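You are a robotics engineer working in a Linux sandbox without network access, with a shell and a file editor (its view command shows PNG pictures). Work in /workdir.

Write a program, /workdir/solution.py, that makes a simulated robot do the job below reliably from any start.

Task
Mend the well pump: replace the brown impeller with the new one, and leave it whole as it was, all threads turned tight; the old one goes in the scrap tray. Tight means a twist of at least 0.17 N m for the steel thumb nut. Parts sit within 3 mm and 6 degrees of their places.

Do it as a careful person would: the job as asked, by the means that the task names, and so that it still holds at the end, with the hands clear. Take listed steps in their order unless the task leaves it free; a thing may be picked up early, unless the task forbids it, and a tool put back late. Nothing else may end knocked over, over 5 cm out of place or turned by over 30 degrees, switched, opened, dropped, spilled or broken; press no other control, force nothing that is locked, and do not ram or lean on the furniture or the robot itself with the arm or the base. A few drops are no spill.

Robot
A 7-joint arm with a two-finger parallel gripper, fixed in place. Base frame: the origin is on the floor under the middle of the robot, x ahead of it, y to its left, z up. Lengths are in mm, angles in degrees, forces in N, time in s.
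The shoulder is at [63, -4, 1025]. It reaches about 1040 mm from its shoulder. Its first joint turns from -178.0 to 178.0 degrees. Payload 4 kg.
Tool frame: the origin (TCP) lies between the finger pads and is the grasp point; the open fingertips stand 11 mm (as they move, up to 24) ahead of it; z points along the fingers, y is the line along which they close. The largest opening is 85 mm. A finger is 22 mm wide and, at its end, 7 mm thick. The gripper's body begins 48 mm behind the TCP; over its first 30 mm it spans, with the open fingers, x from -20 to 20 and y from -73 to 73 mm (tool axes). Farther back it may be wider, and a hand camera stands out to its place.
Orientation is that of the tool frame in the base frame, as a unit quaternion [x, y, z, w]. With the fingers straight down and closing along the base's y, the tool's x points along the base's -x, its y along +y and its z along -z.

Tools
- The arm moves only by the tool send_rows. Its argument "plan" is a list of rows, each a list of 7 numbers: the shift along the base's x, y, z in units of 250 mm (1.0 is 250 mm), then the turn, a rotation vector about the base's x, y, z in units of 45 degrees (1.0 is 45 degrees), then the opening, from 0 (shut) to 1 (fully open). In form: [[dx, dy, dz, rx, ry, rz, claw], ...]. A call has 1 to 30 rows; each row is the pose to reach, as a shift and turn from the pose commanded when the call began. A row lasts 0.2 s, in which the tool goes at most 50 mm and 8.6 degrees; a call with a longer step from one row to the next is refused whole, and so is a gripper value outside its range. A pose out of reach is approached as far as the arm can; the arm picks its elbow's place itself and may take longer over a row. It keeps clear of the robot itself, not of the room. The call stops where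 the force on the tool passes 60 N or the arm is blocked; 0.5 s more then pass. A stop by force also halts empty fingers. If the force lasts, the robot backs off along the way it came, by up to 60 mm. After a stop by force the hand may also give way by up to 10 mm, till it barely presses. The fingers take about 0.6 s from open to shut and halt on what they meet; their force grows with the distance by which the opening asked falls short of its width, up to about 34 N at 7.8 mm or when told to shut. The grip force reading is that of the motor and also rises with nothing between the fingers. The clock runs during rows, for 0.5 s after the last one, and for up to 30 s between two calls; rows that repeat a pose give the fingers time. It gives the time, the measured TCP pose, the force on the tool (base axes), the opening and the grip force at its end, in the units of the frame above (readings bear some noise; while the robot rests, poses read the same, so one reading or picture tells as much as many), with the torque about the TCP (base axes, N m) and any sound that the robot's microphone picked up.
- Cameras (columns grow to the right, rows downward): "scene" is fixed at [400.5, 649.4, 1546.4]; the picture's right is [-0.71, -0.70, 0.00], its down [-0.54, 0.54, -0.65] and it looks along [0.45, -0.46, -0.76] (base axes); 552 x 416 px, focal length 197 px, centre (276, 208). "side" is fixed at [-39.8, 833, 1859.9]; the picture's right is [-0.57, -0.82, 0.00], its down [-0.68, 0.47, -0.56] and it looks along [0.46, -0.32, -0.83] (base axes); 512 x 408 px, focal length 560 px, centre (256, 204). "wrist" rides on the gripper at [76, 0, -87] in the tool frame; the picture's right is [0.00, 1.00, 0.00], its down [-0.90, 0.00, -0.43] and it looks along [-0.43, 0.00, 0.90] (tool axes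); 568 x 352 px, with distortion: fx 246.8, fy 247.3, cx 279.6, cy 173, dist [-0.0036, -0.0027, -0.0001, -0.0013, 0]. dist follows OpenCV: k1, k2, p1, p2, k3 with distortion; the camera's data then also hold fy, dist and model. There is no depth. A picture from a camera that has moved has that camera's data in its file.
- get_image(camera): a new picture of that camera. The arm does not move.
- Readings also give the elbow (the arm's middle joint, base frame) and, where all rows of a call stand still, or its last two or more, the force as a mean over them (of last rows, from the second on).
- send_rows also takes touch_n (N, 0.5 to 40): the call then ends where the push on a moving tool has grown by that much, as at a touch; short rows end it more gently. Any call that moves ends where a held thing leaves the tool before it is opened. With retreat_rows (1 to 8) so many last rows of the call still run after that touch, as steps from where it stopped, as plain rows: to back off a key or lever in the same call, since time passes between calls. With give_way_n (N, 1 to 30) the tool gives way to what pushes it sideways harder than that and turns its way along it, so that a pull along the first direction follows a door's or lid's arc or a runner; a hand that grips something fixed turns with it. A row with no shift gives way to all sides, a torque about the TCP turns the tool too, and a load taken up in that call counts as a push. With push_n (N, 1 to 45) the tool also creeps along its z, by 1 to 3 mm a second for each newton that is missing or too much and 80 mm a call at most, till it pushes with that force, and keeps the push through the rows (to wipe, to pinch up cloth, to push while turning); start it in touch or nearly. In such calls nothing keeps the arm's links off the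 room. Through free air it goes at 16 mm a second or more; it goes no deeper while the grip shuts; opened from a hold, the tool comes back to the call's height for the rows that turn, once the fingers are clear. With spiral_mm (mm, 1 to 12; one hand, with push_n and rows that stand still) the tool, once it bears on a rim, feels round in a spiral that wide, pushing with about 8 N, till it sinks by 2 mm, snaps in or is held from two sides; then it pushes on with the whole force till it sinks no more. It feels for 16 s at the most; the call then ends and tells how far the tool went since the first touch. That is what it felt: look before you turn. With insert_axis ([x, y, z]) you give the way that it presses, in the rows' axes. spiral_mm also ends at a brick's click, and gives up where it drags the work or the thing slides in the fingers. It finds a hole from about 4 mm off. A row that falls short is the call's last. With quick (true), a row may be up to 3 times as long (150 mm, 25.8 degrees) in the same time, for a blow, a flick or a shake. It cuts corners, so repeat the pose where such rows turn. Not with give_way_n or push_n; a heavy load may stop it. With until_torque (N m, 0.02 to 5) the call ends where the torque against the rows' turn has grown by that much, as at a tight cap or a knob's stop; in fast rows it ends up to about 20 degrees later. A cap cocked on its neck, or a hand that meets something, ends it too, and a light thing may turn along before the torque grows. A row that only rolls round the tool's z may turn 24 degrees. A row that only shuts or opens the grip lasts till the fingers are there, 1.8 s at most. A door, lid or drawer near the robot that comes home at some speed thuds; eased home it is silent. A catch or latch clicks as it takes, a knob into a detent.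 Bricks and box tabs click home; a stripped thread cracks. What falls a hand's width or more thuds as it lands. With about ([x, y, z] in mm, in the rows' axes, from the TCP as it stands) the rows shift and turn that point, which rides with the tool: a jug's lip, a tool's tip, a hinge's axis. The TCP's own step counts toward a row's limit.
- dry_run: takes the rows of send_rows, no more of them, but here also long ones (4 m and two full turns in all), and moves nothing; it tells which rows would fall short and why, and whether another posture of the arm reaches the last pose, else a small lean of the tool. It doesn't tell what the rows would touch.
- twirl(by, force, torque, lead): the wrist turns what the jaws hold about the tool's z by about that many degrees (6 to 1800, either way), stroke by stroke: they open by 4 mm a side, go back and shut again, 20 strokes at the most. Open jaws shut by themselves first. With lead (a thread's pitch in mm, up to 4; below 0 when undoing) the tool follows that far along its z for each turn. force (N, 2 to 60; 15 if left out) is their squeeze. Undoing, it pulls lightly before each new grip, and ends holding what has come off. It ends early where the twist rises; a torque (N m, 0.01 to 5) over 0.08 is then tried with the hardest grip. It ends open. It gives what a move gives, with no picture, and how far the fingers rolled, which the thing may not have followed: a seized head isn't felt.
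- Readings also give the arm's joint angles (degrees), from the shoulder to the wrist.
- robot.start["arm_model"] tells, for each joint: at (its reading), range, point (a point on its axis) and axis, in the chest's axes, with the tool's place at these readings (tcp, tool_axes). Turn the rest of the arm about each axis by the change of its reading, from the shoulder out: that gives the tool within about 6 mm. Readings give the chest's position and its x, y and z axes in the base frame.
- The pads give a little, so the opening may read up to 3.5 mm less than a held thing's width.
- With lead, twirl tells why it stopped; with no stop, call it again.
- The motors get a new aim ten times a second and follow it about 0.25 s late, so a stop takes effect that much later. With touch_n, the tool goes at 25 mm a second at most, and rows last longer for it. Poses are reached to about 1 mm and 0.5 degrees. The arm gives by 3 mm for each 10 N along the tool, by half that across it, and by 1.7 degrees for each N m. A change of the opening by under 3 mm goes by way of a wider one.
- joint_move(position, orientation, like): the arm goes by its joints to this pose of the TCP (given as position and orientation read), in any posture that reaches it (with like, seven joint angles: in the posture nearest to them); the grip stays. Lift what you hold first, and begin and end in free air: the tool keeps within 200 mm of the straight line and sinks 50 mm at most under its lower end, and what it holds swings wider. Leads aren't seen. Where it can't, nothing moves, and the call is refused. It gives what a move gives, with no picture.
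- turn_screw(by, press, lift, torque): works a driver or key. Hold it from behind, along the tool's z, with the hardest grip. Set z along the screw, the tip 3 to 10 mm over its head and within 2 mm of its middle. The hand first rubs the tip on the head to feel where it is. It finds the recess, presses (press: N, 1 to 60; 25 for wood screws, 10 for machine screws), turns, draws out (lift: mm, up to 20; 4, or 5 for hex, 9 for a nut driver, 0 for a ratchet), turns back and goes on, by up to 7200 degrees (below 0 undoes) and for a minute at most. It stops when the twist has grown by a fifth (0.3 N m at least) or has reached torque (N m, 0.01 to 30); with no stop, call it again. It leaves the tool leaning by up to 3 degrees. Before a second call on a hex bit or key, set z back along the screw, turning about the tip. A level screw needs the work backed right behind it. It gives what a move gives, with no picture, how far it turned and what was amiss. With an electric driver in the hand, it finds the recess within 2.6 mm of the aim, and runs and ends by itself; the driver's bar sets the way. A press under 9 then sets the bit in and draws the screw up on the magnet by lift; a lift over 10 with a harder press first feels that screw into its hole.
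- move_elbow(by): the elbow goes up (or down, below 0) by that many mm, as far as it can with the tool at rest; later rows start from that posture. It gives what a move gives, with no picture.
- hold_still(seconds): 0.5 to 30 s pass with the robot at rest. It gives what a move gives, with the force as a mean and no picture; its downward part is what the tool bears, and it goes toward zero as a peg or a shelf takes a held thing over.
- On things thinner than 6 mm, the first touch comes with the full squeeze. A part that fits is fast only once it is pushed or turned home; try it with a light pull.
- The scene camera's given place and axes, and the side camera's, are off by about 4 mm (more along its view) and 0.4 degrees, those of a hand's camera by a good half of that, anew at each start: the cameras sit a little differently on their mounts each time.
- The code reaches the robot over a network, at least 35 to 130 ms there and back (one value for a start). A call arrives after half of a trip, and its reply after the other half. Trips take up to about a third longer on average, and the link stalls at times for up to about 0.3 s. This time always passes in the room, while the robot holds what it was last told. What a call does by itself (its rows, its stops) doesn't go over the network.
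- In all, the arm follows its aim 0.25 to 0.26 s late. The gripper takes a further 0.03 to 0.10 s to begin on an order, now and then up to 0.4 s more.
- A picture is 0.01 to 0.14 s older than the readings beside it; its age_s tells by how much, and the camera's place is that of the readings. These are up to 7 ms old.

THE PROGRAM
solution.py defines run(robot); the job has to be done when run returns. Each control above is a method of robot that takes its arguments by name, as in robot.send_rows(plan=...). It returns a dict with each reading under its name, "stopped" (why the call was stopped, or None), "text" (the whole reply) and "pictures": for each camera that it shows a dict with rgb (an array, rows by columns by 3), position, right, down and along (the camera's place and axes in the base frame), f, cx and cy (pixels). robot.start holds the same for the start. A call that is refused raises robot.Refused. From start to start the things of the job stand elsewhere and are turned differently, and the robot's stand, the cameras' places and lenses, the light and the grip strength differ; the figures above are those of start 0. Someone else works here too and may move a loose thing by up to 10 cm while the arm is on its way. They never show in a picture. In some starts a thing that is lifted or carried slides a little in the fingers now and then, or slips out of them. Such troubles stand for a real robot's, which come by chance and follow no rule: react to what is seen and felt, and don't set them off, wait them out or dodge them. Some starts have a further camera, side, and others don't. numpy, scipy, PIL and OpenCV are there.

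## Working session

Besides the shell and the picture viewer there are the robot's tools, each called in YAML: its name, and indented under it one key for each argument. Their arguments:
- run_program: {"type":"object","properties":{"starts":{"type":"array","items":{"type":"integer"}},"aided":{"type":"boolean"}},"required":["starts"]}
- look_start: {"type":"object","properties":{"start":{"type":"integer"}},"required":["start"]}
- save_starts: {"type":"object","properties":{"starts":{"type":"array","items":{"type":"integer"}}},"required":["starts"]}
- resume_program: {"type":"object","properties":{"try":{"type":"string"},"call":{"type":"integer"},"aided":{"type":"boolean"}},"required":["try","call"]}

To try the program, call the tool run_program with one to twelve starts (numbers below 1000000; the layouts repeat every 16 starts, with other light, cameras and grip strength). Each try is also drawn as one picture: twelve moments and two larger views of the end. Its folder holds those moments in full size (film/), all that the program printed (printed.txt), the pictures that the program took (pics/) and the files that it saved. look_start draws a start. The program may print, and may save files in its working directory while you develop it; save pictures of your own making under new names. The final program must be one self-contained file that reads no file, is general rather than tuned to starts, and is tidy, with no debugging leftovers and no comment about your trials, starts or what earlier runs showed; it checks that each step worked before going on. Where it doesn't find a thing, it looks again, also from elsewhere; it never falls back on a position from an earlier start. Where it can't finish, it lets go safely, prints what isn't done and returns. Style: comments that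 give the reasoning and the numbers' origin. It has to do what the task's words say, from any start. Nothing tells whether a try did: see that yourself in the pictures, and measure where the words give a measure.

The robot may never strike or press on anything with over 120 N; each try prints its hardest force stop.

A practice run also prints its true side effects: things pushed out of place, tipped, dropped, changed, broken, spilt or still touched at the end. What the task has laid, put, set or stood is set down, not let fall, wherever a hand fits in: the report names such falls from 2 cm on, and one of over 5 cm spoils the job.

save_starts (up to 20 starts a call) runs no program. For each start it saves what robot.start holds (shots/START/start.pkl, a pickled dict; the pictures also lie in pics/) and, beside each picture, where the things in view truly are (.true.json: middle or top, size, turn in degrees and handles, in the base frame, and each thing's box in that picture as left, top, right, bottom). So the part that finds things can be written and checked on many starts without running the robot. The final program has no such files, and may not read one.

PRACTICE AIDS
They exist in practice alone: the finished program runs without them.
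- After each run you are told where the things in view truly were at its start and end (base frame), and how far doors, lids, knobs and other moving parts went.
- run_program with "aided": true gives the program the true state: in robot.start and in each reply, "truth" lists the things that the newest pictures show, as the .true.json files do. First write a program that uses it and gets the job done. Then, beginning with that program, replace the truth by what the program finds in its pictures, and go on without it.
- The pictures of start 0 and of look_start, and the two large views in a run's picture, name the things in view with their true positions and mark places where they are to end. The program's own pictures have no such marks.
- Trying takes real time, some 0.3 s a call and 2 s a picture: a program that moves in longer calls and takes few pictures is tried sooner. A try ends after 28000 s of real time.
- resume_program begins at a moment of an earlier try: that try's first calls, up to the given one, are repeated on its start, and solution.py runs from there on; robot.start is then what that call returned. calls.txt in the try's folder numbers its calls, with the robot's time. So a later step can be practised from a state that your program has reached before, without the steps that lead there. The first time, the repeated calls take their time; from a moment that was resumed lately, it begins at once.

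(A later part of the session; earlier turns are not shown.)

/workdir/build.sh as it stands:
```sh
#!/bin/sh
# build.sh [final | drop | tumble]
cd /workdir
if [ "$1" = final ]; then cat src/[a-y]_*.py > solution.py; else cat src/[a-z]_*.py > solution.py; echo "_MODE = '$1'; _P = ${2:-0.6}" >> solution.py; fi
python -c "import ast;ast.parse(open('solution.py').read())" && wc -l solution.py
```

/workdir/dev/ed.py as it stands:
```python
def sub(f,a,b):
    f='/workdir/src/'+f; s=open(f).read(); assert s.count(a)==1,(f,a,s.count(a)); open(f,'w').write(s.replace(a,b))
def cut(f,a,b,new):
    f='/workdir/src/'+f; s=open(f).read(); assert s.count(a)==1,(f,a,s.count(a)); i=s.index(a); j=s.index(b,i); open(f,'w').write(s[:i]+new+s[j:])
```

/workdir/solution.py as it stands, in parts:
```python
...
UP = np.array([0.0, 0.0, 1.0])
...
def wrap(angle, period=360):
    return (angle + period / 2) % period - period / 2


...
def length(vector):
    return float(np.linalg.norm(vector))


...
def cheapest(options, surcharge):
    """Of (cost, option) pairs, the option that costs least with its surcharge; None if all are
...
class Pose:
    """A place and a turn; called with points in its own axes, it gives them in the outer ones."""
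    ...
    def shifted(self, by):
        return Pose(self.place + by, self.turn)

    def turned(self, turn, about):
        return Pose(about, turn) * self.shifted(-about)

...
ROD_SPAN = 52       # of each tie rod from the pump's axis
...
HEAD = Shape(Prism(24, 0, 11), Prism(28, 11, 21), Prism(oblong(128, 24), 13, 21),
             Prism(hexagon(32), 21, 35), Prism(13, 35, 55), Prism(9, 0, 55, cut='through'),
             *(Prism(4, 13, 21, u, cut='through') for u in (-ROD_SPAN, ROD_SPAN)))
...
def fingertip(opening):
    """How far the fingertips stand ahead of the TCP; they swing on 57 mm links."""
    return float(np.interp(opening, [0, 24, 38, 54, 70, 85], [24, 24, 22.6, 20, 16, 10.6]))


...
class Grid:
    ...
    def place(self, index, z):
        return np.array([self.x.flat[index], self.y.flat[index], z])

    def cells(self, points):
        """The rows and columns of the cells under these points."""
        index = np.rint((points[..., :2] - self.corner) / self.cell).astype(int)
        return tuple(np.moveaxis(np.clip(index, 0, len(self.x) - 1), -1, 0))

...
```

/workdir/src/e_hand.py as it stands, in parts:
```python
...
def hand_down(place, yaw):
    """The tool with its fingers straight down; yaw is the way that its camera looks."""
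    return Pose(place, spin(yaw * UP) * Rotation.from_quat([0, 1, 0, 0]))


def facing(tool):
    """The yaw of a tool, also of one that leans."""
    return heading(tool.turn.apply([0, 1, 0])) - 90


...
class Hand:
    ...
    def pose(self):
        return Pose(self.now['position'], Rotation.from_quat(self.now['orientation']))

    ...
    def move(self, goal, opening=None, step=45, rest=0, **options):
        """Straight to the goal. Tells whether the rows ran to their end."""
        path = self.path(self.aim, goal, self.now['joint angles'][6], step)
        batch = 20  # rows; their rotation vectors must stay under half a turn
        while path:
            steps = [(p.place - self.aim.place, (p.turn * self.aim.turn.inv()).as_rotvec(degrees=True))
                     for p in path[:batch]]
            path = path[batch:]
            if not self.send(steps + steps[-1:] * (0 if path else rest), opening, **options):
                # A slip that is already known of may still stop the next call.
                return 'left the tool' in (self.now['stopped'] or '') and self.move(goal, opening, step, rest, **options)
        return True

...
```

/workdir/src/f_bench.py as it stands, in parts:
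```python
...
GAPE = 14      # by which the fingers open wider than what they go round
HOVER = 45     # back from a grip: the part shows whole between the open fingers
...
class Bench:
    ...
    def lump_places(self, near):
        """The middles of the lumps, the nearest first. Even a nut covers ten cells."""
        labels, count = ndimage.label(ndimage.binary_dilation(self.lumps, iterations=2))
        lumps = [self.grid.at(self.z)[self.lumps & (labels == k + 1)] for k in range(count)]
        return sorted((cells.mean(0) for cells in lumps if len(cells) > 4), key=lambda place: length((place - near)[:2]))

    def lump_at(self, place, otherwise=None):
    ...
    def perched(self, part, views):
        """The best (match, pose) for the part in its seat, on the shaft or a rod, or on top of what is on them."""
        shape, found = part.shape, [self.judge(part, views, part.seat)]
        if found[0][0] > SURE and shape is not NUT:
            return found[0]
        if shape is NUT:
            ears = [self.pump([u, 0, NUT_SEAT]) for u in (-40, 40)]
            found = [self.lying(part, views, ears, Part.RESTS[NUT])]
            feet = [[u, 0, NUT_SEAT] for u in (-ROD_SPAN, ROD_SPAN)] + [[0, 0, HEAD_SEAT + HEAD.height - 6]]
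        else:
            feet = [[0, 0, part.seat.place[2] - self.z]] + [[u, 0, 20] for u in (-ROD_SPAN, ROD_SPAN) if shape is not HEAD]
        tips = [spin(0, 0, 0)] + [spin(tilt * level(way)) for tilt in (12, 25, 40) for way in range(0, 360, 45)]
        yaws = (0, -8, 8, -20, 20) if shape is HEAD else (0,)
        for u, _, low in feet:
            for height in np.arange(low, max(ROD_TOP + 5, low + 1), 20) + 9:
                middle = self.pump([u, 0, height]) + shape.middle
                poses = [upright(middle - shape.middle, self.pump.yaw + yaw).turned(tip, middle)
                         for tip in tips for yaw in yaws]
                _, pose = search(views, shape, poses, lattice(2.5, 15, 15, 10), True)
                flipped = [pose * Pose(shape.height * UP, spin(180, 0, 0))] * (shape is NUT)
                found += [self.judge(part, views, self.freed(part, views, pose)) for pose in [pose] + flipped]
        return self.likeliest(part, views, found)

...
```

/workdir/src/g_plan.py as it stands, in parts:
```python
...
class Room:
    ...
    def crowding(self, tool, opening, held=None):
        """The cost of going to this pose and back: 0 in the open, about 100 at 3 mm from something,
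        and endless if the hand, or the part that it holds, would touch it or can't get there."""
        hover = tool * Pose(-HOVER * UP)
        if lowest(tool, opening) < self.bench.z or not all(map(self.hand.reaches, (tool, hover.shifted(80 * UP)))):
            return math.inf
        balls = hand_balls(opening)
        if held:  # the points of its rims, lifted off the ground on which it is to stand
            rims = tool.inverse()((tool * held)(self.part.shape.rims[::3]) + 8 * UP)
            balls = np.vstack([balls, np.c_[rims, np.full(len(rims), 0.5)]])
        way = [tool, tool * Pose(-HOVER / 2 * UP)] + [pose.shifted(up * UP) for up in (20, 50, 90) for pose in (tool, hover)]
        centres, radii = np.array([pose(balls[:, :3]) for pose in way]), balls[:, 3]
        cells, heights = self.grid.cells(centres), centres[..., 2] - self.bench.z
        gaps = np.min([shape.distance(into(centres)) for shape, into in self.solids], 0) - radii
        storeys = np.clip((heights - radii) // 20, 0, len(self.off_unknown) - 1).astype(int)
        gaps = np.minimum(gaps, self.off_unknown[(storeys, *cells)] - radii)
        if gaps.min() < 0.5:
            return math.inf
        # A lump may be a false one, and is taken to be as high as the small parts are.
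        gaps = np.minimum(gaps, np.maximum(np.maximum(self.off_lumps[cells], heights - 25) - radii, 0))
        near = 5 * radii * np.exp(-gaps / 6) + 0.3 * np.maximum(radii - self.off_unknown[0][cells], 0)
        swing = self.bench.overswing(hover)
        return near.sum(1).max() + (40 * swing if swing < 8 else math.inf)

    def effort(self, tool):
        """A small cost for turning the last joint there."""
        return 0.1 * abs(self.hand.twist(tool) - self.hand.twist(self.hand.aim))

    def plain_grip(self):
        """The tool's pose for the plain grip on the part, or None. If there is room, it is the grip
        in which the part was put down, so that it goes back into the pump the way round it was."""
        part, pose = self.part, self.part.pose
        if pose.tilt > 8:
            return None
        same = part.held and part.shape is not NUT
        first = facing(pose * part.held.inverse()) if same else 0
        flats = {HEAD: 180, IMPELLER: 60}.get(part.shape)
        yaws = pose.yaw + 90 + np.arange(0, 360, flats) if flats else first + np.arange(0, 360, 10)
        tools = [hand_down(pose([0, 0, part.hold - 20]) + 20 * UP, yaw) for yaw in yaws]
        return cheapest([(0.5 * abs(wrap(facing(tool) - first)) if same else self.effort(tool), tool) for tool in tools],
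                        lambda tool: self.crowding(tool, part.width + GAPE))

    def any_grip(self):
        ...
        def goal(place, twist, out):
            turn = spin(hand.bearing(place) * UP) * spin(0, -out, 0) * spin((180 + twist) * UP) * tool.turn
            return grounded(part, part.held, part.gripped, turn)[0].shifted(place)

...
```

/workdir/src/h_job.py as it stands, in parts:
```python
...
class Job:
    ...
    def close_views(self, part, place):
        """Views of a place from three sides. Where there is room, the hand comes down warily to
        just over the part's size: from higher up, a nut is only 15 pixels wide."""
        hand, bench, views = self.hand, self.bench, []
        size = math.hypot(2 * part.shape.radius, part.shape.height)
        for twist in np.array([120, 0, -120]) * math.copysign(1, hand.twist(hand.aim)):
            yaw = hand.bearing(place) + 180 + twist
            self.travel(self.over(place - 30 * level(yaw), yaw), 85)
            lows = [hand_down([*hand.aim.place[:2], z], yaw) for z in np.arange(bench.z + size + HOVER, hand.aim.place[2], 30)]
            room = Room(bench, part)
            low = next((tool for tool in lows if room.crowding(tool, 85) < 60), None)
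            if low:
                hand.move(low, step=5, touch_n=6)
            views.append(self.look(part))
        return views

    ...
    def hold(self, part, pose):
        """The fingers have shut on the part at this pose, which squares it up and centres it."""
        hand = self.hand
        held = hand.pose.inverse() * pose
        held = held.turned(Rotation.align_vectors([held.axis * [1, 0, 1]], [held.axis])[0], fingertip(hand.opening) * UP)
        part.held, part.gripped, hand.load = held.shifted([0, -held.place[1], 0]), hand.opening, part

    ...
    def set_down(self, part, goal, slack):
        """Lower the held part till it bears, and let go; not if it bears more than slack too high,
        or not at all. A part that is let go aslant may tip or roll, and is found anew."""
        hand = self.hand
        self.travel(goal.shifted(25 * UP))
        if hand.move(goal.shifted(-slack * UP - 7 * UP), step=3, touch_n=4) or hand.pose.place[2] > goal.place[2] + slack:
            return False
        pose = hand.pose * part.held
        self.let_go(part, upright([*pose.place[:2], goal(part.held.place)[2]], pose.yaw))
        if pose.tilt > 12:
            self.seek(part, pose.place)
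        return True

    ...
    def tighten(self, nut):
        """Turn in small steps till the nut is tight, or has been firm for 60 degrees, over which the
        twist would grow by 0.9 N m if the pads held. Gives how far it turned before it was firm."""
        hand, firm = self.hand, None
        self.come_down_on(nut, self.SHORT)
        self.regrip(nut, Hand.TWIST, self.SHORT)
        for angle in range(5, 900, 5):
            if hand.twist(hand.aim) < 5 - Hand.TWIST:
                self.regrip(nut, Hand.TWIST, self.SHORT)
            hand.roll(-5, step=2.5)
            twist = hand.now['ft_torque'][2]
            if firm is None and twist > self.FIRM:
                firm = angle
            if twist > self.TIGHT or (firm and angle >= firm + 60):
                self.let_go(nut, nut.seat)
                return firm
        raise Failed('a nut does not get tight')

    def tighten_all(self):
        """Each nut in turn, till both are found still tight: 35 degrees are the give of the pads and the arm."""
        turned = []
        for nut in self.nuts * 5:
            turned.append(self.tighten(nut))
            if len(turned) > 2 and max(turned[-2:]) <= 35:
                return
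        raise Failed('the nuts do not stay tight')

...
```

```bash
cd /workdir && cat > /tmp/e13.py <<'E'
exec(open('/workdir/dev/ed.py').read())
sub('src/e_hand.py',"""                return 'left the tool' in (self.now['stopped'] or '') and self.move(goal, opening, step, rest, **options)
""","""                slipped = 'left the tool' in (self.now['stopped'] or '')
                return slipped and self.move(goal, opening, step, rest, **options)
""")
sub('src/f_bench.py',"""        return sorted((cells.mean(0) for cells in lumps if len(cells) > 4), key=lambda place: length((place - near)[:2]))
""","""        places = [cells.mean(0) for cells in lumps if len(cells) > 4]
        return sorted(places, key=lambda place: length((place - near)[:2]))
""")
sub('src/f_bench.py',"""            feet = [[0, 0, part.seat.place[2] - self.z]] + [[u, 0, 20] for u in (-ROD_SPAN, ROD_SPAN) if shape is not HEAD]
""","""            feet = [[0, 0, part.seat.place[2] - self.z]]
            feet += [[u, 0, 20] for u in (-ROD_SPAN, ROD_SPAN) if shape is not HEAD]
""")
sub('src/g_plan.py',"""        way = [tool, tool * Pose(-HOVER / 2 * UP)] + [pose.shifted(up * UP) for up in (20, 50, 90) for pose in (tool, hover)]
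""","""        way = [tool, tool * Pose(-HOVER / 2 * UP)]
        way += [pose.shifted(up * UP) for up in (20, 50, 90) for pose in (tool, hover)]
""")
sub('src/g_plan.py',"""        return cheapest([(0.5 * abs(wrap(facing(tool) - first)) if same else self.effort(tool), tool) for tool in tools],
                        lambda tool: self.crowding(tool, part.width + GAPE))
""","""        costs = [0.5 * abs(wrap(facing(tool) - first)) if same else self.effort(tool) for tool in tools]
        return cheapest(zip(costs, tools), lambda tool: self.crowding(tool, part.width + GAPE))
""")
sub('src/h_job.py',"""            lows = [hand_down([*hand.aim.place[:2], z], yaw) for z in np.arange(bench.z + size + HOVER, hand.aim.place[2], 30)]
""","""            heights = np.arange(bench.z + size + HOVER, hand.aim.place[2], 30)
            lows = [hand_down([*hand.aim.place[:2], z], yaw) for z in heights]
""")
sub('src/h_job.py',"""        held = held.turned(Rotation.align_vectors([held.axis * [1, 0, 1]], [held.axis])[0], fingertip(hand.opening) * UP)
""","""        square = Rotation.align_vectors([held.axis * [1, 0, 1]], [held.axis])[0]
        held = held.turned(square, fingertip(hand.opening) * UP)
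""")
sub('src/h_job.py',"""        if hand.move(goal.shifted(-slack * UP - 7 * UP), step=3, touch_n=4) or hand.pose.place[2] > goal.place[2] + slack:
""","""        bears = not hand.move(goal.shifted(-(slack + 7) * UP), step=3, touch_n=4)
        if not bears or hand.pose.place[2] > goal.place[2] + slack:
""")
E
python /tmp/e13.py; awk 'length>120{print FILENAME":"FNR": "length}' src/[a-h]_*.py; ./build.sh final; python -m pyflakes solution.py 2>&1 | head; cat src/z_dev.py
```

```text
src/e_hand.py:170: 121
src/f_bench.py:153: 121
src/f_bench.py:295: 123
src/g_plan.py:47: 125
src/g_plan.py:76: 121
src/h_job.py:182: 127
src/h_job.py:289: 121
src/h_job.py:317: 122
1833 solution.py
python3.13: No module named pyflakes


# ======== development logging (not part of the final program)
import pickle, sys, time, traceback
np.set_printoptions(suppress=True, precision=2, linewidth=250)
def _log(*a): print(*a, file=open('log.txt', 'a'))
def _stack():
    f, names = sys._getframe(2), []
    while f:
        if isinstance(f.f_locals.get('self'), (Job, Hand)) and not f.f_code.co_name.startswith(('_', '<')): names.append(f.f_code.co_name)
        f = f.f_back
    return [n for n in names[::-1] if n not in ('run', 'strip', 'carry')]
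_SKIP = ('time', 'position', 'orientation', 'ft_', 'opening', 'grip_force', 'joint angles', 'elbow', 'chest', 'joints allow', 'truth', 'stopped', 'mean force', 'stops so far')
class _Robot:
    def __init__(s, r): s.r, s.start, s.Refused, s.n, s.calls, s.now = r, r.start, r.Refused, 0, 0, r.start
    fate, rng = {}, None
    def inject(s, job, st, kw):
        part, hand = job.hand.load, job.hand
        if s.rng is None: s.rng = np.random.default_rng(int(np.asarray(s.start['pictures']['wrist']['rgb']).sum()) + int(100 * _P))
        if not part or part.pose or 'travel' not in st or 'fetch' in st: return
        key = (id(part), 'lower_onto' in st)
        if key not in s.fate: s.fate[key] = [s.rng.integers(0, 2) if s.rng.random() < _P else -1]
        plan = [list(x) for x in kw['plan']]; wide = min((hand.opening + 14) / 85, 1)
        if _MODE == 'drop':
            if len(plan) < 4: return
            s.fate[key][0] -= 1
            if s.fate[key][0] != -1: return
            k = s.rng.integers(1, len(plan) - 1); plan = plan[:k + 2]
            for row in plan[k:]: row[6] = wide
            s.r.send_rows(plan=plan); s.calls += 1
        else:
            if s.fate[key][0] < 0 or 'set_down' not in st or 'scrap' in st: return
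            s.fate[key][0] = -1; angle = s.rng.uniform(45, 95); y = hand.pose.turn.apply([0, 1, 0])
            way = [[0, 0, 0, *(y * angle * t / 45), 0] for t in np.linspace(0, 1, 14)[1:]]
            drop = max(0, hand.pose.place[2] - job.bench.z - 130) / 250
            s.r.send_rows(plan=[[0, 0, -drop * t, *w[3:]] for t, w in zip(np.linspace(0, 1, 14)[1:], way)])
            s.r.send_rows(plan=[[0, 0, 0, 0, 0, 0, 1]] * 3)
            s.r.send_rows(plan=[[0, 0, drop * t, *(-np.array(w[3:6])), 1] for t, w in zip(np.linspace(0, 1, 14)[1:], way)]); s.calls += 3
        r = dict(s.r.send_rows(plan=[[0, 0, 0, 0, 0, 0, 0]])); r['stopped'] = 'injected'
        _log('  == INJECT', part.name, 'pump-rel', job.bench.pump.inverse()(r['position']))
        return r
    def __getattr__(s, name):
        def call(**kw):
            st = _stack(); job = _Robot.job
            r = (name == 'send_rows' and _MODE in ('drop', 'tumble') and s.inject(job, st, kw)) or getattr(s.r, name)(**kw); s.calls += 1
            if name == 'get_image':
                d = dict(r); d['arm'] = {k: v for k, v in s.now.items() if k not in ('pictures', 'truth')}; d['mount'] = job.hand.mount.copy(); d['stack'] = st
                pq = lambda p: None if p is None else (p.place, p.turn.as_quat())
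                if job.bench:
                    d['pump'] = pq(job.bench.pump); d['top'] = np.packbits(job.bench.top); d['lumps'] = np.packbits(job.bench.lumps)
                    d['things'] = [(t.name, t.colour, pq(t.pose), pq(t.seat), pq(t.held), t is job.hand.load) for t in job.bench.things]
                f, part = sys._getframe(1), None
                while f and part is None: part = f.f_locals.get('part'); f = f.f_back
                d['part'] = job.bench.things.index(part) if job.bench and part in job.bench.things else None
                tag = [n for n in st if n not in ('look',)]
                fn = f"{s.n:03d}_{tag[-1] if tag else ''}_{part.name.replace(' ', '') if part else ''}.pkl"; s.n += 1
                pickle.dump(d, open(fn, 'wb')); _log(f'#{s.calls} PIC', fn)
                s.truth = r.get('truth') or []
            else:
                s.now = r; t = Pose(r['position'], Rotation.from_quat(r['orientation']))
                _log(f'#{s.calls}', '>'.join(st[:-1] if name == 'send_rows' else st), f"t{r['time']:.0f}", r['position'], f"y{facing(t):.1f} l{180 - t.tilt:.1f}", 'F', r['ft_force'], 'Tz', r['ft_torque'][2], 'op', r['opening'],
                     {k: v for k, v in kw.items() if k != 'plan'} or '', (r['stopped'] or '').split('; the comm')[0])
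                if 'stops so far' in r['text'] and r['text'].split('stops so far')[1][:40] != getattr(_Robot, 'hard', ''): _Robot.hard = r['text'].split('stops so far')[1][:40]; _log('  !! HARD', _Robot.hard.split(chr(10))[0])
                for x in r['text'].split('\n'):
                    if not x.startswith(_SKIP): _log('    |', x)
            return r
        return call
def _short(x):
    if isinstance(x, Pose): return f'P({x.place} yaw {x.yaw:.1f} tilt {x.tilt:.1f})'
    if isinstance(x, (tuple, list)): return '(' + ', '.join(_short(i) for i in x) + ')'
    if isinstance(x, (float, np.floating)): return f'{x:.2f}'
    if isinstance(x, Part): return x.name
    return '' if isinstance(x, View) else str(x)
def _trace(owner, name):
    fn = owner[name] if isinstance(owner, dict) else getattr(owner, name)
    def g(*a, **k):
        parts = [x for x in a if isinstance(x, Part)] or ([a[0].part] if isinstance(a[0], Room) else [])
        before = parts[0].held if parts else None
        caller = sys._getframe(1).f_code.co_name
        t0 = time.process_time()
        try: r = fn(*a, **k)
        except Exception as e:
            _log('  !!', name, _short(parts), repr(e)); raise
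        if (name == 'check' and caller == 'take_stock' and r[0] >= LIKELY) or (name == 'lying' and caller != 'sightings'): return r
        t0 = time.process_time() - t0
        if name == 'seek':
            part = parts[0]; mid = part.pose(part.shape.middle)
            T = [t for t in getattr(a[0].robot, 'truth', []) if 'centre' in t and part.name.split()[-1] in t['name']]
            t = min(T, key=lambda t: length(t['centre'] - mid)) if T else None
            _log('  == SEEK', part.name, 'pump-rel', a[0].bench.pump.inverse()(mid), f'tilt {part.pose.tilt:.0f}', t and ('err', t['centre'] - mid, 'true tilt', t['tilt'])); return r
        _log('  ==', name, _short(parts), '->', _short(r), *(['was', _short(before)] if name == 'in_hand' else []), f'[{t0:.0f}s]' if t0 > 2 else '', caller if name in ('check', 'find') else '')
        return r
    if isinstance(owner, dict): owner[name] = g
    else: setattr(owner, name, g)
for _n in ('spot_pump', 'calibrate'): _trace(globals(), _n)
for _n in ('grip', 'set_down', 'lower_onto', 'tighten', 'pulls_free', 'seek', 'touch', 'refit', 'screw_on', 'scrap'): _trace(Job, _n)
for _n in ('find', 'check', 'lying', 'perched', 'in_hand'): _trace(Bench, _n)
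for _n in ('parking', 'any_grip'): _trace(Room, _n)
_init, _run = Job.__init__, run
def _init2(self, robot): _Robot.job = self; _init(self, robot)
Job.__init__ = _init2
def run(robot):
    try: _run(_Robot(robot))
    except Exception: print(traceback.format_exc()[-900:]); _log(traceback.format_exc())

_park, _stance = Job.park, stance
def _anti(part, held, opening):
    down = hand_down(np.zeros(3), 0).turn
    def option(turn):
        tool = part.shape.resting(turn * held.turn, np.zeros(3)) * held.inverse(); drop = max(0, -lowest(tool, opening))
        return 180 - (tool * held).tilt + 3 * drop, tool.shifted((drop + 0.01) * UP)
    return min((option(down * spin(0, a, 0)) for a in range(-45, 61, 5)), key=lambda o: o[0])
def _park2(self, part):
    global stance
    r = _park(self, part)
    if _MODE == 'flip' and sys._getframe(1).f_code.co_name == '<lambda>' and part.name in _P and part is not self.nuts[0]:
        for lie in range(_P[part.name]):
            _log('  == LIE', lie)
            if part.shape is HEAD:
                stance = _anti
                plain = Room(self.bench, part).plain_grip()
                goal, width = (plain, part.width) if plain else Room(self.bench, part).any_grip()
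            else:
                part.pose = part.pose * Pose(part.shape.height * UP, spin(180, 0, 0))
                goal, width = Room(self.bench, part).any_grip()
            self.travel(goal * Pose(-HOVER * UP), width + GAPE)
            if self.grip(part, part.pose, goal, width): _park(self, part)
            stance = _stance
        _log('  == TRUE')
        self.carry(part, lambda part: _park(self, part))
        if part.name == list(_P)[-1]: raise Failed('end of test')
    return r
Job.park = _park2Traceback (most recent call last):
  File "/tmp/e13.py", line 2, in <module>
    sub('src/e_hand.py',"""                return 'left the tool' in (self.now['stopped'] or '') and self.move(goal, opening, step, rest, **options)
    ~~~^^^^^^^^^^^^^^^^^^^^^^^^^^^^^^^^^^^^^^^^^^^^^^^^^^^^^^^^^^^^^^^^^^^^^^^^^^^^^^^^^^^^^^^^^^^^^^^^^^^^^^^^^^^^^^^^^^^^^^^^^^^^^^^^^^^^^^^^^^^^^
    ""","""                slipped = 'left the tool' in (self.now['stopped'] or '')
    ^^^^^^^^^^^^^^^^^^^^^^^^^^^^^^^^^^^^^^^^^^^^^^^^^^^^^^^^^^^^^^^^^^^^^^^^^^^^^^^
                    return slipped and self.move(goal, opening, step, rest, **options)
                    ^^^^^^^^^^^^^^^^^^^^^^^^^^^^^^^^^^^^^^^^^^^^^^^^^^^^^^^^^^^^^^^^^^
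    """)
    ^^^^
  File "<string>", line 2, in sub
FileNotFoundError: [Errno 2] No such file or directory: '/workdir/src/src/e_hand.py'
```

```bash
cd /workdir && sed -i "s#'src/#'#" /tmp/e13.py && python /tmp/e13.py; awk 'length>120{print FILENAME":"FNR": "length}' src/[a-h]_*.py; ./build.sh final; cp solution.py dev/final_v1.py; grep -n "open(\|pickle\|truth" solution.py
```

```text
1840 solution.py
```

run_program:
  starts: [100,101,102,103,104,105,106,107,108,109,110,111]

```text
start 100: the program ran to its end; ended at 1072 s after 575 calls; force stops 0; side effects: none; picture: runs/023_start100/film.png
truly, at the start (base frame, mm): impeller middle [169.0, 480.0, 729.0], turned -48.0 degrees; steel sleeve middle [442.0, 428.0, 803.0], turned -45.0 degrees; brass pump head middle [442.0, 428.0, 859.0], turned -45.0 degrees; steel thumb nut middle [405.0, 464.0, 860.0], turned -45.0 degrees; steel thumb nut middle [479.0, 391.0, 860.0], turned -45.0 degrees; scrap tray top [317.0, 546.0, 724.0], turned -89.0 degrees
truly, at the end (base frame, mm): impeller middle [442.0, 428.0, 822.0], turned -162.0 degrees; steel sleeve middle [442.0, 428.0, 803.0], turned -45.0 degrees; brass pump head middle [443.0, 428.0, 859.0], turned -45.0 degrees; steel thumb nut middle [405.0, 464.0, 860.0], turned -93.0 degrees; steel thumb nut middle [479.0, 391.0, 860.0], turned -54.0 degrees; brown impeller middle [317.0, 545.0, 733.0], turned 20.0 degrees; scrap tray top [317.0, 546.0, 724.0], turned -89.0 degrees; scrap tray middle [317.0, 546.0, 734.0], turned -89.0 degrees; pump leaflet middle [575.0, 688.0, 853.0], turned -28.0 degrees
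The pump is mended.

start 101: the program ran to its end; ended at 984 s after 543 calls; force stops 0; side effects: none; picture: runs/023_start101/film.png
truly, at the start (base frame, mm): impeller middle [373.0, 468.0, 729.0], turned 169.0 degrees; steel sleeve middle [477.0, 534.0, 803.0], turned -45.0 degrees; brass pump head middle [477.0, 534.0, 859.0], turned -45.0 degrees; steel thumb nut middle [441.0, 571.0, 860.0], turned -45.0 degrees; steel thumb nut middle [514.0, 497.0, 860.0], turned -45.0 degrees; scrap tray top [334.0, 678.0, 724.0], turned 38.0 degrees
truly, at the end (base frame, mm): impeller middle [477.0, 534.0, 822.0], turned -166.0 degrees; steel sleeve middle [477.0, 534.0, 803.0], turned -45.0 degrees; brass pump head middle [477.0, 534.0, 859.0], turned -45.0 degrees; steel thumb nut middle [441.0, 571.0, 860.0], turned 59.0 degrees; steel thumb nut middle [514.0, 497.0, 860.0], turned -48.0 degrees; brown impeller middle [336.0, 677.0, 733.0], turned -37.0 degrees; scrap tray top [334.0, 678.0, 724.0], turned 38.0 degrees; scrap tray middle [334.0, 678.0, 734.0], turned 38.0 degrees; pump leaflet middle [659.0, 749.0, 853.0], turned -64.0 degrees
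The pump is mended.

start 102: the program ran to its end; ended at 1167 s after 625 calls; force stops 0; side effects: none; picture: runs/023_start102/film.png
truly, at the start (base frame, mm): impeller middle [295.0, 495.0, 729.0], turned -125.0 degrees; steel sleeve middle [477.0, 534.0, 803.0], turned -45.0 degrees; brass pump head middle [477.0, 534.0, 859.0], turned -45.0 degrees; steel thumb nut middle [441.0, 571.0, 860.0], turned -45.0 degrees; steel thumb nut middle [514.0, 497.0, 860.0], turned -45.0 degrees; scrap tray top [345.0, 668.0, 724.0], turned 75.0 degrees
truly, at the end (base frame, mm): impeller middle [477.0, 534.0, 822.0], turned -111.0 degrees; steel sleeve middle [478.0, 533.0, 803.0], turned 118.0 degrees; brass pump head middle [477.0, 534.0, 859.0], turned -45.0 degrees; steel thumb nut middle [441.0, 571.0, 860.0], turned -180.0 degrees; steel thumb nut middle [514.0, 497.0, 860.0], turned -3.0 degrees; brown impeller middle [344.0, 666.0, 733.0], turned -8.0 degrees; scrap tray top [345.0, 668.0, 724.0], turned 75.0 degrees; scrap tray middle [345.0, 668.0, 734.0], turned 75.0 degrees; pump leaflet middle [591.0, 815.0, 853.0], turned -64.0 degrees
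The nut is neither in the fingers nor in its place; looking for it.
The sleeve is neither in the fingers nor in its place; looking for it.
The pump is mended.

start 103: the program ran to its end; ended at 958 s after 550 calls; force stops 0; side effects: none; picture: runs/023_start103/film.png
truly, at the start (base frame, mm): impeller middle [630.0, -322.0, 729.0], turned -147.0 degrees; steel sleeve middle [463.0, -406.0, 803.0], turned -135.0 degrees; brass pump head middle [463.0, -406.0, 859.0], turned -135.0 degrees; steel thumb nut middle [500.0, -370.0, 860.0], turned -135.0 degrees; steel thumb nut middle [427.0, -443.0, 860.0], turned -135.0 degrees; scrap tray top [564.0, -149.0, 724.0], turned -110.0 degrees
truly, at the end (base frame, mm): impeller middle [463.0, -407.0, 822.0], turned 163.0 degrees; steel sleeve middle [464.0, -406.0, 803.0], turned -136.0 degrees; brass pump head middle [463.0, -407.0, 859.0], turned -135.0 degrees; steel thumb nut middle [500.0, -370.0, 860.0], turned -65.0 degrees; steel thumb nut middle [427.0, -443.0, 860.0], turned 67.0 degrees; brown impeller middle [562.0, -150.0, 733.0], turned -62.0 degrees; scrap tray top [564.0, -149.0, 724.0], turned -110.0 degrees; scrap tray middle [564.0, -149.0, 734.0], turned -110.0 degrees
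The pump is mended.

start 104: the program ran to its end; ended at 1006 s after 538 calls; force stops 0; side effects: none; picture: runs/023_start104/film.png
truly, at the start (base frame, mm): impeller middle [399.0, 433.0, 729.0], turned 165.0 degrees; steel sleeve middle [477.0, 463.0, 803.0], turned -45.0 degrees; brass pump head middle [477.0, 463.0, 859.0], turned -45.0 degrees; steel thumb nut middle [441.0, 500.0, 860.0], turned -45.0 degrees; steel thumb nut middle [514.0, 426.0, 860.0], turned -45.0 degrees; scrap tray top [319.0, 555.0, 724.0], turned 56.0 degrees
truly, at the end (base frame, mm): impeller middle [478.0, 463.0, 822.0], turned 75.0 degrees; steel sleeve middle [478.0, 462.0, 803.0], turned -45.0 degrees; brass pump head middle [477.0, 462.0, 859.0], turned -45.0 degrees; steel thumb nut middle [441.0, 500.0, 860.0], turned -11.0 degrees; steel thumb nut middle [514.0, 426.0, 860.0], turned -24.0 degrees; brown impeller middle [320.0, 555.0, 733.0], turned -10.0 degrees; scrap tray top [319.0, 555.0, 724.0], turned 56.0 degrees; scrap tray middle [319.0, 555.0, 734.0], turned 56.0 degrees; pump leaflet middle [714.0, 670.0, 853.0], turned -57.0 degrees
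The pump is mended.

start 105: the program ran to its end; ended at 981 s after 532 calls; force stops 0; side effects: none; picture: runs/023_start105/film.png
truly, at the start (base frame, mm): impeller middle [365.0, 473.0, 729.0], turned -96.0 degrees; steel sleeve middle [477.0, 534.0, 803.0], turned -45.0 degrees; brass pump head middle [477.0, 534.0, 859.0], turned -45.0 degrees; steel thumb nut middle [441.0, 571.0, 860.0], turned -45.0 degrees; steel thumb nut middle [514.0, 497.0, 860.0], turned -45.0 degrees; scrap tray top [273.0, 642.0, 724.0], turned -173.0 degrees
truly, at the end (base frame, mm): impeller middle [477.0, 534.0, 822.0], turned -106.0 degrees; steel sleeve middle [478.0, 534.0, 803.0], turned -44.0 degrees; brass pump head middle [479.0, 534.0, 859.0], turned -45.0 degrees; steel thumb nut middle [441.0, 571.0, 860.0], turned 91.0 degrees; steel thumb nut middle [514.0, 497.0, 860.0], turned -25.0 degrees; brown impeller middle [275.0, 642.0, 733.0], turned -33.0 degrees; scrap tray top [273.0, 642.0, 724.0], turned -173.0 degrees; scrap tray middle [273.0, 642.0, 734.0], turned -173.0 degrees
The pump is mended.

start 106: the program ran to its end; ended at 981 s after 538 calls; force stops 0; side effects: none; picture: runs/023_start106/film.png
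truly, at the start (base frame, mm): impeller middle [342.0, 435.0, 729.0], turned 63.0 degrees; steel sleeve middle [442.0, 498.0, 803.0], turned -45.0 degrees; brass pump head middle [442.0, 498.0, 859.0], turned -45.0 degrees; steel thumb nut middle [405.0, 535.0, 860.0], turned -45.0 degrees; steel thumb nut middle [479.0, 462.0, 860.0], turned -45.0 degrees; scrap tray top [214.0, 678.0, 724.0], turned -59.0 degrees
truly, at the end (base frame, mm): impeller middle [442.0, 498.0, 822.0], turned 76.0 degrees; steel sleeve middle [442.0, 498.0, 803.0], turned -44.0 degrees; brass pump head middle [442.0, 498.0, 859.0], turned -45.0 degrees; steel thumb nut middle [405.0, 535.0, 860.0], turned -158.0 degrees; steel thumb nut middle [479.0, 462.0, 860.0], turned -68.0 degrees; brown impeller middle [218.0, 679.0, 733.0], turned 32.0 degrees; scrap tray top [214.0, 678.0, 724.0], turned -59.0 degrees; scrap tray middle [214.0, 678.0, 734.0], turned -59.0 degrees; pump leaflet middle [552.0, 769.0, 853.0], turned -54.0 degrees
The pump is mended.

start 107: the program ran to its end; ended at 966 s after 540 calls; force stops 0; side effects: none; picture: runs/023_start107/film.png
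truly, at the start (base frame, mm): impeller middle [214.0, 637.0, 729.0], turned -17.0 degrees; steel sleeve middle [477.0, 534.0, 803.0], turned -45.0 degrees; brass pump head middle [477.0, 534.0, 859.0], turned -45.0 degrees; steel thumb nut middle [441.0, 571.0, 860.0], turned -45.0 degrees; steel thumb nut middle [514.0, 497.0, 860.0], turned -45.0 degrees; scrap tray top [341.0, 694.0, 724.0], turned -33.0 degrees
truly, at the end (base frame, mm): impeller middle [477.0, 534.0, 822.0], turned 10.0 degrees; steel sleeve middle [477.0, 534.0, 803.0], turned -45.0 degrees; brass pump head middle [478.0, 534.0, 859.0], turned -45.0 degrees; steel thumb nut middle [441.0, 571.0, 860.0], turned 35.0 degrees; steel thumb nut middle [514.0, 497.0, 860.0], turned 107.0 degrees; brown impeller middle [339.0, 695.0, 733.0], turned -67.0 degrees; scrap tray top [341.0, 694.0, 724.0], turned -33.0 degrees; scrap tray middle [341.0, 694.0, 734.0], turned -33.0 degrees; pump leaflet middle [599.0, 774.0, 853.0], turned -26.0 degrees
The pump is mended.

start 108: the program ran to its end; ended at 949 s after 546 calls; force stops 0; side effects: none; picture: runs/023_start108/film.png
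truly, at the start (base frame, mm): impeller middle [689.0, -9.0, 729.0], turned 98.0 degrees; steel sleeve middle [615.0, -60.0, 803.0], turned -90.0 degrees; brass pump head middle [615.0, -60.0, 859.0], turned -90.0 degrees; steel thumb nut middle [615.0, -8.0, 860.0], turned -90.0 degrees; steel thumb nut middle [615.0, -112.0, 860.0], turned -90.0 degrees; scrap tray top [529.0, 160.0, 724.0], turned -38.0 degrees
truly, at the end (base frame, mm): impeller middle [615.0, -60.0, 822.0], turned 36.0 degrees; steel sleeve middle [615.0, -60.0, 803.0], turned -90.0 degrees; brass pump head middle [615.0, -59.0, 859.0], turned -90.0 degrees; steel thumb nut middle [615.0, -8.0, 860.0], turned -127.0 degrees; steel thumb nut middle [615.0, -112.0, 860.0], turned 83.0 degrees; brown impeller middle [530.0, 162.0, 733.0], turned 4.0 degrees; scrap tray top [529.0, 160.0, 724.0], turned -38.0 degrees; scrap tray middle [529.0, 160.0, 734.0], turned -38.0 degrees
The pump is mended.

start 109: the program ran to its end; ended at 977 s after 550 calls; force stops 0; side effects: none; picture: runs/023_start109/film.png
truly, at the start (base frame, mm): impeller middle [448.0, 540.0, 729.0], turned 75.0 degrees; steel sleeve middle [510.0, 465.0, 803.0], turned 0.0 degrees; brass pump head middle [510.0, 465.0, 859.0], turned 0.0 degrees; steel thumb nut middle [458.0, 465.0, 860.0], turned 0.0 degrees; steel thumb nut middle [562.0, 465.0, 860.0], turned 0.0 degrees; scrap tray top [281.0, 427.0, 724.0], turned 33.0 degrees
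truly, at the end (base frame, mm): impeller middle [510.0, 465.0, 822.0], turned 0.0 degrees; steel sleeve middle [510.0, 465.0, 803.0], turned -1.0 degrees; brass pump head middle [510.0, 464.0, 859.0], turned 0.0 degrees; steel thumb nut middle [458.0, 465.0, 860.0], turned -46.0 degrees; steel thumb nut middle [562.0, 465.0, 860.0], turned -124.0 degrees; brown impeller middle [281.0, 428.0, 733.0], turned 78.0 degrees; scrap tray top [281.0, 427.0, 724.0], turned 33.0 degrees; scrap tray middle [281.0, 427.0, 734.0], turned 33.0 degrees; pump leaflet middle [418.0, 764.0, 853.0], turned 14.0 degrees
The pump is mended.

start 110: the program ran to its end; ended at 1013 s after 562 calls; force stops 0; side effects: none; picture: runs/023_start110/film.png
truly, at the start (base frame, mm): impeller middle [378.0, 398.0, 729.0], turned 162.0 degrees; steel sleeve middle [442.0, 428.0, 803.0], turned -45.0 degrees; brass pump head middle [442.0, 428.0, 859.0], turned -45.0 degrees; steel thumb nut middle [405.0, 464.0, 860.0], turned -45.0 degrees; steel thumb nut middle [479.0, 391.0, 860.0], turned -45.0 degrees; scrap tray top [261.0, 593.0, 724.0], turned -15.0 degrees
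truly, at the end (base frame, mm): impeller middle [442.0, 428.0, 822.0], turned 74.0 degrees; steel sleeve middle [442.0, 428.0, 803.0], turned -44.0 degrees; brass pump head middle [442.0, 428.0, 859.0], turned -45.0 degrees; steel thumb nut middle [405.0, 464.0, 860.0], turned 27.0 degrees; steel thumb nut middle [479.0, 391.0, 860.0], turned 142.0 degrees; brown impeller middle [260.0, 593.0, 733.0], turned -63.0 degrees; scrap tray top [261.0, 593.0, 724.0], turned -15.0 degrees; scrap tray middle [261.0, 593.0, 734.0], turned -15.0 degrees
The pump is mended.

start 111: the program ran to its end; ended at 922 s after 492 calls; force stops 0; side effects: none; picture: runs/023_start111/film.png
truly, at the start (base frame, mm): impeller middle [667.0, 315.0, 729.0], turned -18.0 degrees; steel sleeve middle [548.0, 180.0, 803.0], turned -45.0 degrees; brass pump head middle [548.0, 180.0, 859.0], turned -45.0 degrees; steel thumb nut middle [511.0, 217.0, 860.0], turned -45.0 degrees; steel thumb nut middle [585.0, 143.0, 860.0], turned -45.0 degrees; scrap tray top [403.0, 179.0, 724.0], turned -145.0 degrees; scrap tray middle [403.0, 179.0, 734.0], turned -145.0 degrees
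truly, at the end (base frame, mm): impeller middle [548.0, 180.0, 822.0], turned 75.0 degrees; steel sleeve middle [548.0, 181.0, 803.0], turned -49.0 degrees; brass pump head middle [548.0, 181.0, 859.0], turned -45.0 degrees; steel thumb nut middle [511.0, 217.0, 860.0], turned 168.0 degrees; steel thumb nut middle [585.0, 143.0, 860.0], turned 171.0 degrees; brown impeller middle [414.0, 188.0, 733.0], turned -77.0 degrees; scrap tray top [403.0, 179.0, 724.0], turned -145.0 degrees; scrap tray middle [403.0, 179.0, 734.0], turned -145.0 degrees
The pump is mended.
```

View /workdir/runs/023_start102/film.png

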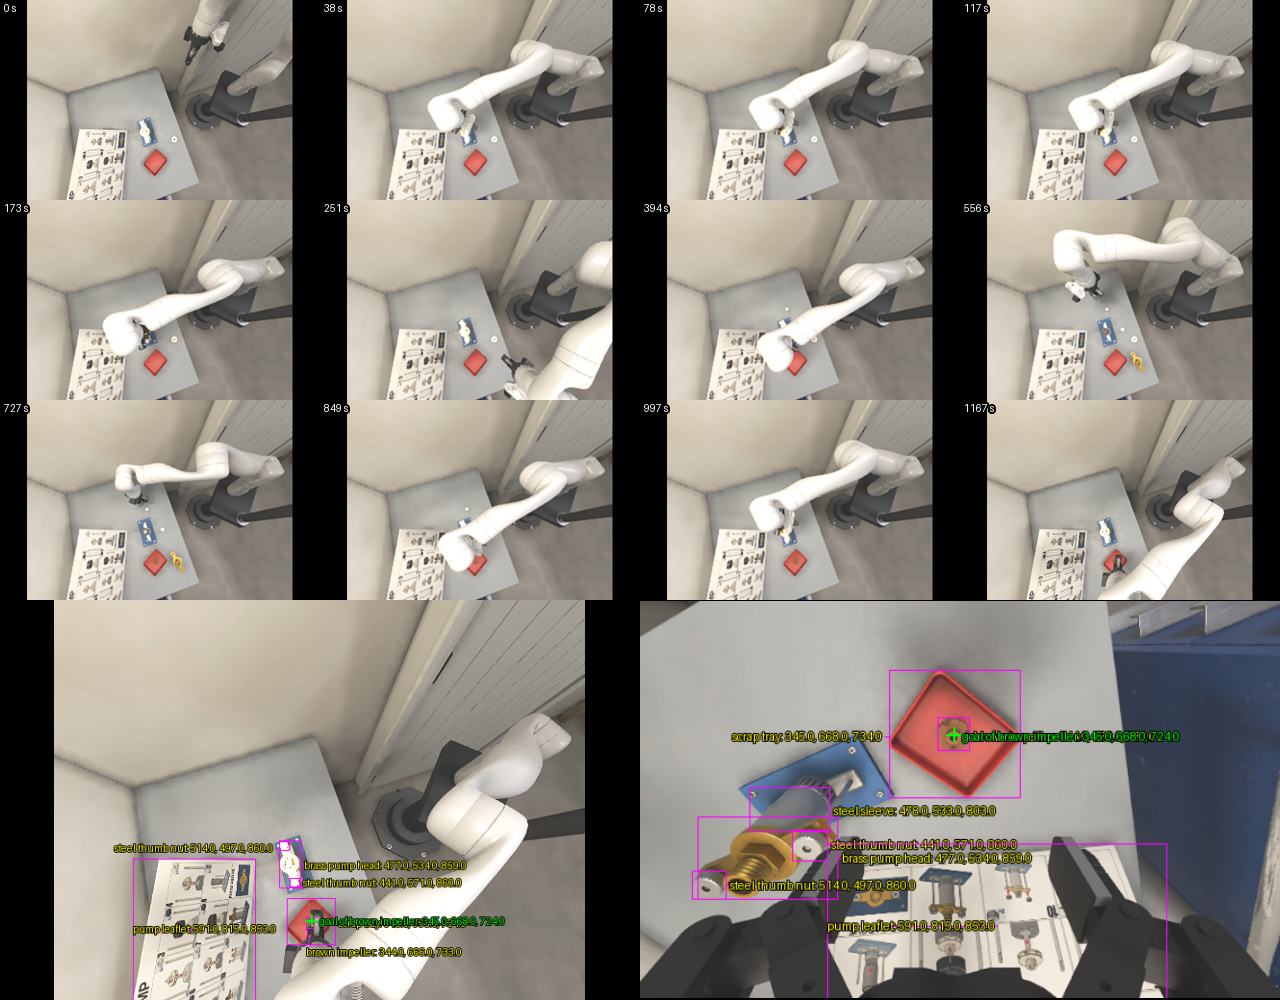

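```bash
cd /workdir; ls runs/023_start102 runs/023_start102/film; ls runs/023_start102/pics | wc -l; sed -n 1,6p runs/023_start102/calls.txt | cut -c1-200; grep -n -i "left the\|thud\|slip" runs/023_start102/calls.txt | cut -c1-220
```

```text
runs/023_start102:
calls.txt
film
film.png
pics
printed.txt
solution.py

runs/023_start102/film:
00_0s.png
01_38s.png
02_78s.png
03_117s.png
04_173s.png
05_251s.png
06_394s.png
07_556s.png
08_727s.png
09_849s.png
10_997s.png
11_1167s.png
144
1 6.6 s send_rows
2 6.7 s get_image
3 11.3 s send_rows
4 13.8 s send_rows
5 13.8 s get_image
6 16.8 s send_rows
```

```bash
cd /workdir && cat > dev/ends.py <<'E'
import sys,glob
from PIL import Image, ImageDraw
ds=sorted(glob.glob(f'/workdir/runs/{sys.argv[1]}_start*'))
W,H=400,300
out=Image.new('RGB',(4*W,((len(ds)+3)//4)*H))
for k,d in enumerate(ds):
    im=Image.open(sorted(glob.glob(d+'/pics/*wrist*.png'))[-1]).convert('RGB'); im=im.resize((W,int(im.height*W/im.width)))
    out.paste(im,(k%4*W,k//4*H+20)); ImageDraw.Draw(out).text((k%4*W+4,k//4*H+4),d.split('/')[-1],fill='yellow')
out.save('/tmp/m.png')
E
python dev/ends.py 023
```

```text
(no output)
```

View /tmp/m.png

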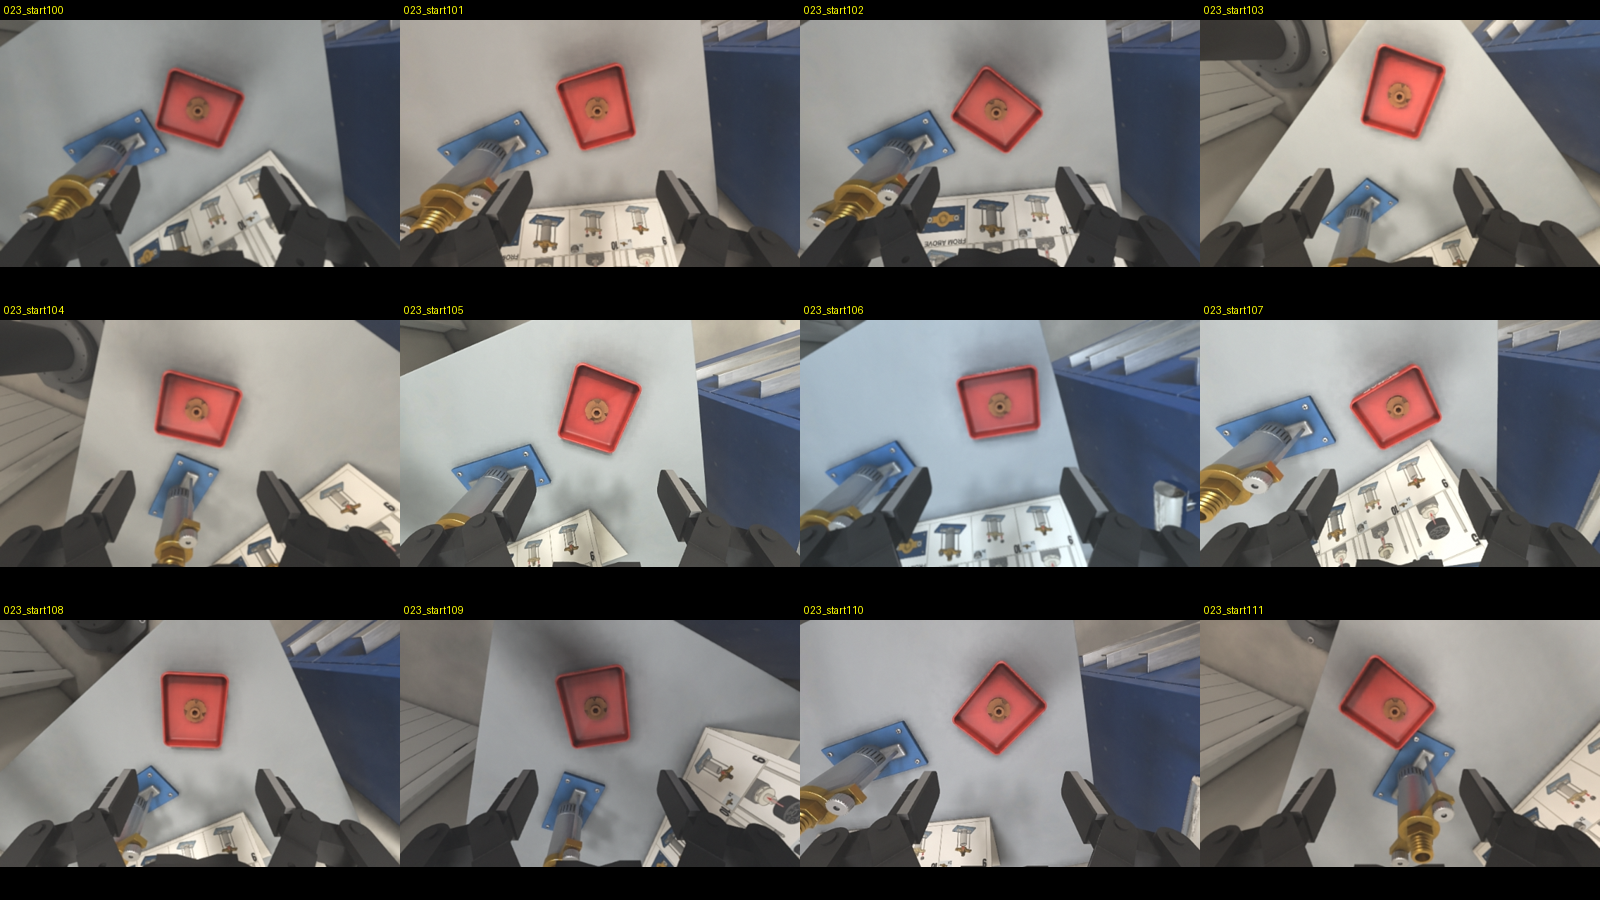

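```bash
cd /workdir && cat > /tmp/e14.py <<'E'
exec(open('/workdir/dev/ed.py').read())
sub('h_job.py','''        twist would grow by 0.9 N m if the pads held. Gives how far it turned before it was firm."""
        hand, firm = self.hand, None
''','''        twist would grow by 0.9 N m if the pads held. Gives how far it turned before it was firm,
        and the twist at the end."""
        hand, firm = self.hand, None
''')
sub('h_job.py','''                return firm
''','''                return firm, twist
''')
sub('h_job.py','''        turned = []
        for nut in self.nuts * 5:
            turned.append(self.tighten(nut))
            if len(turned) > 2 and max(turned[-2:]) <= 35:
                return
''','''        done = []
        for nut in self.nuts * 5:
            done.append(self.tighten(nut))
            angles, twists = zip(*done[-2:])
            if len(done) > 2 and max(angles) <= 35:
                print('The nuts bear a twist of {:.2f} and {:.2f} N m.'.format(*twists))
                return
''')
E
python /tmp/e14.py && ./build.sh
```

```text
1977 solution.py
```

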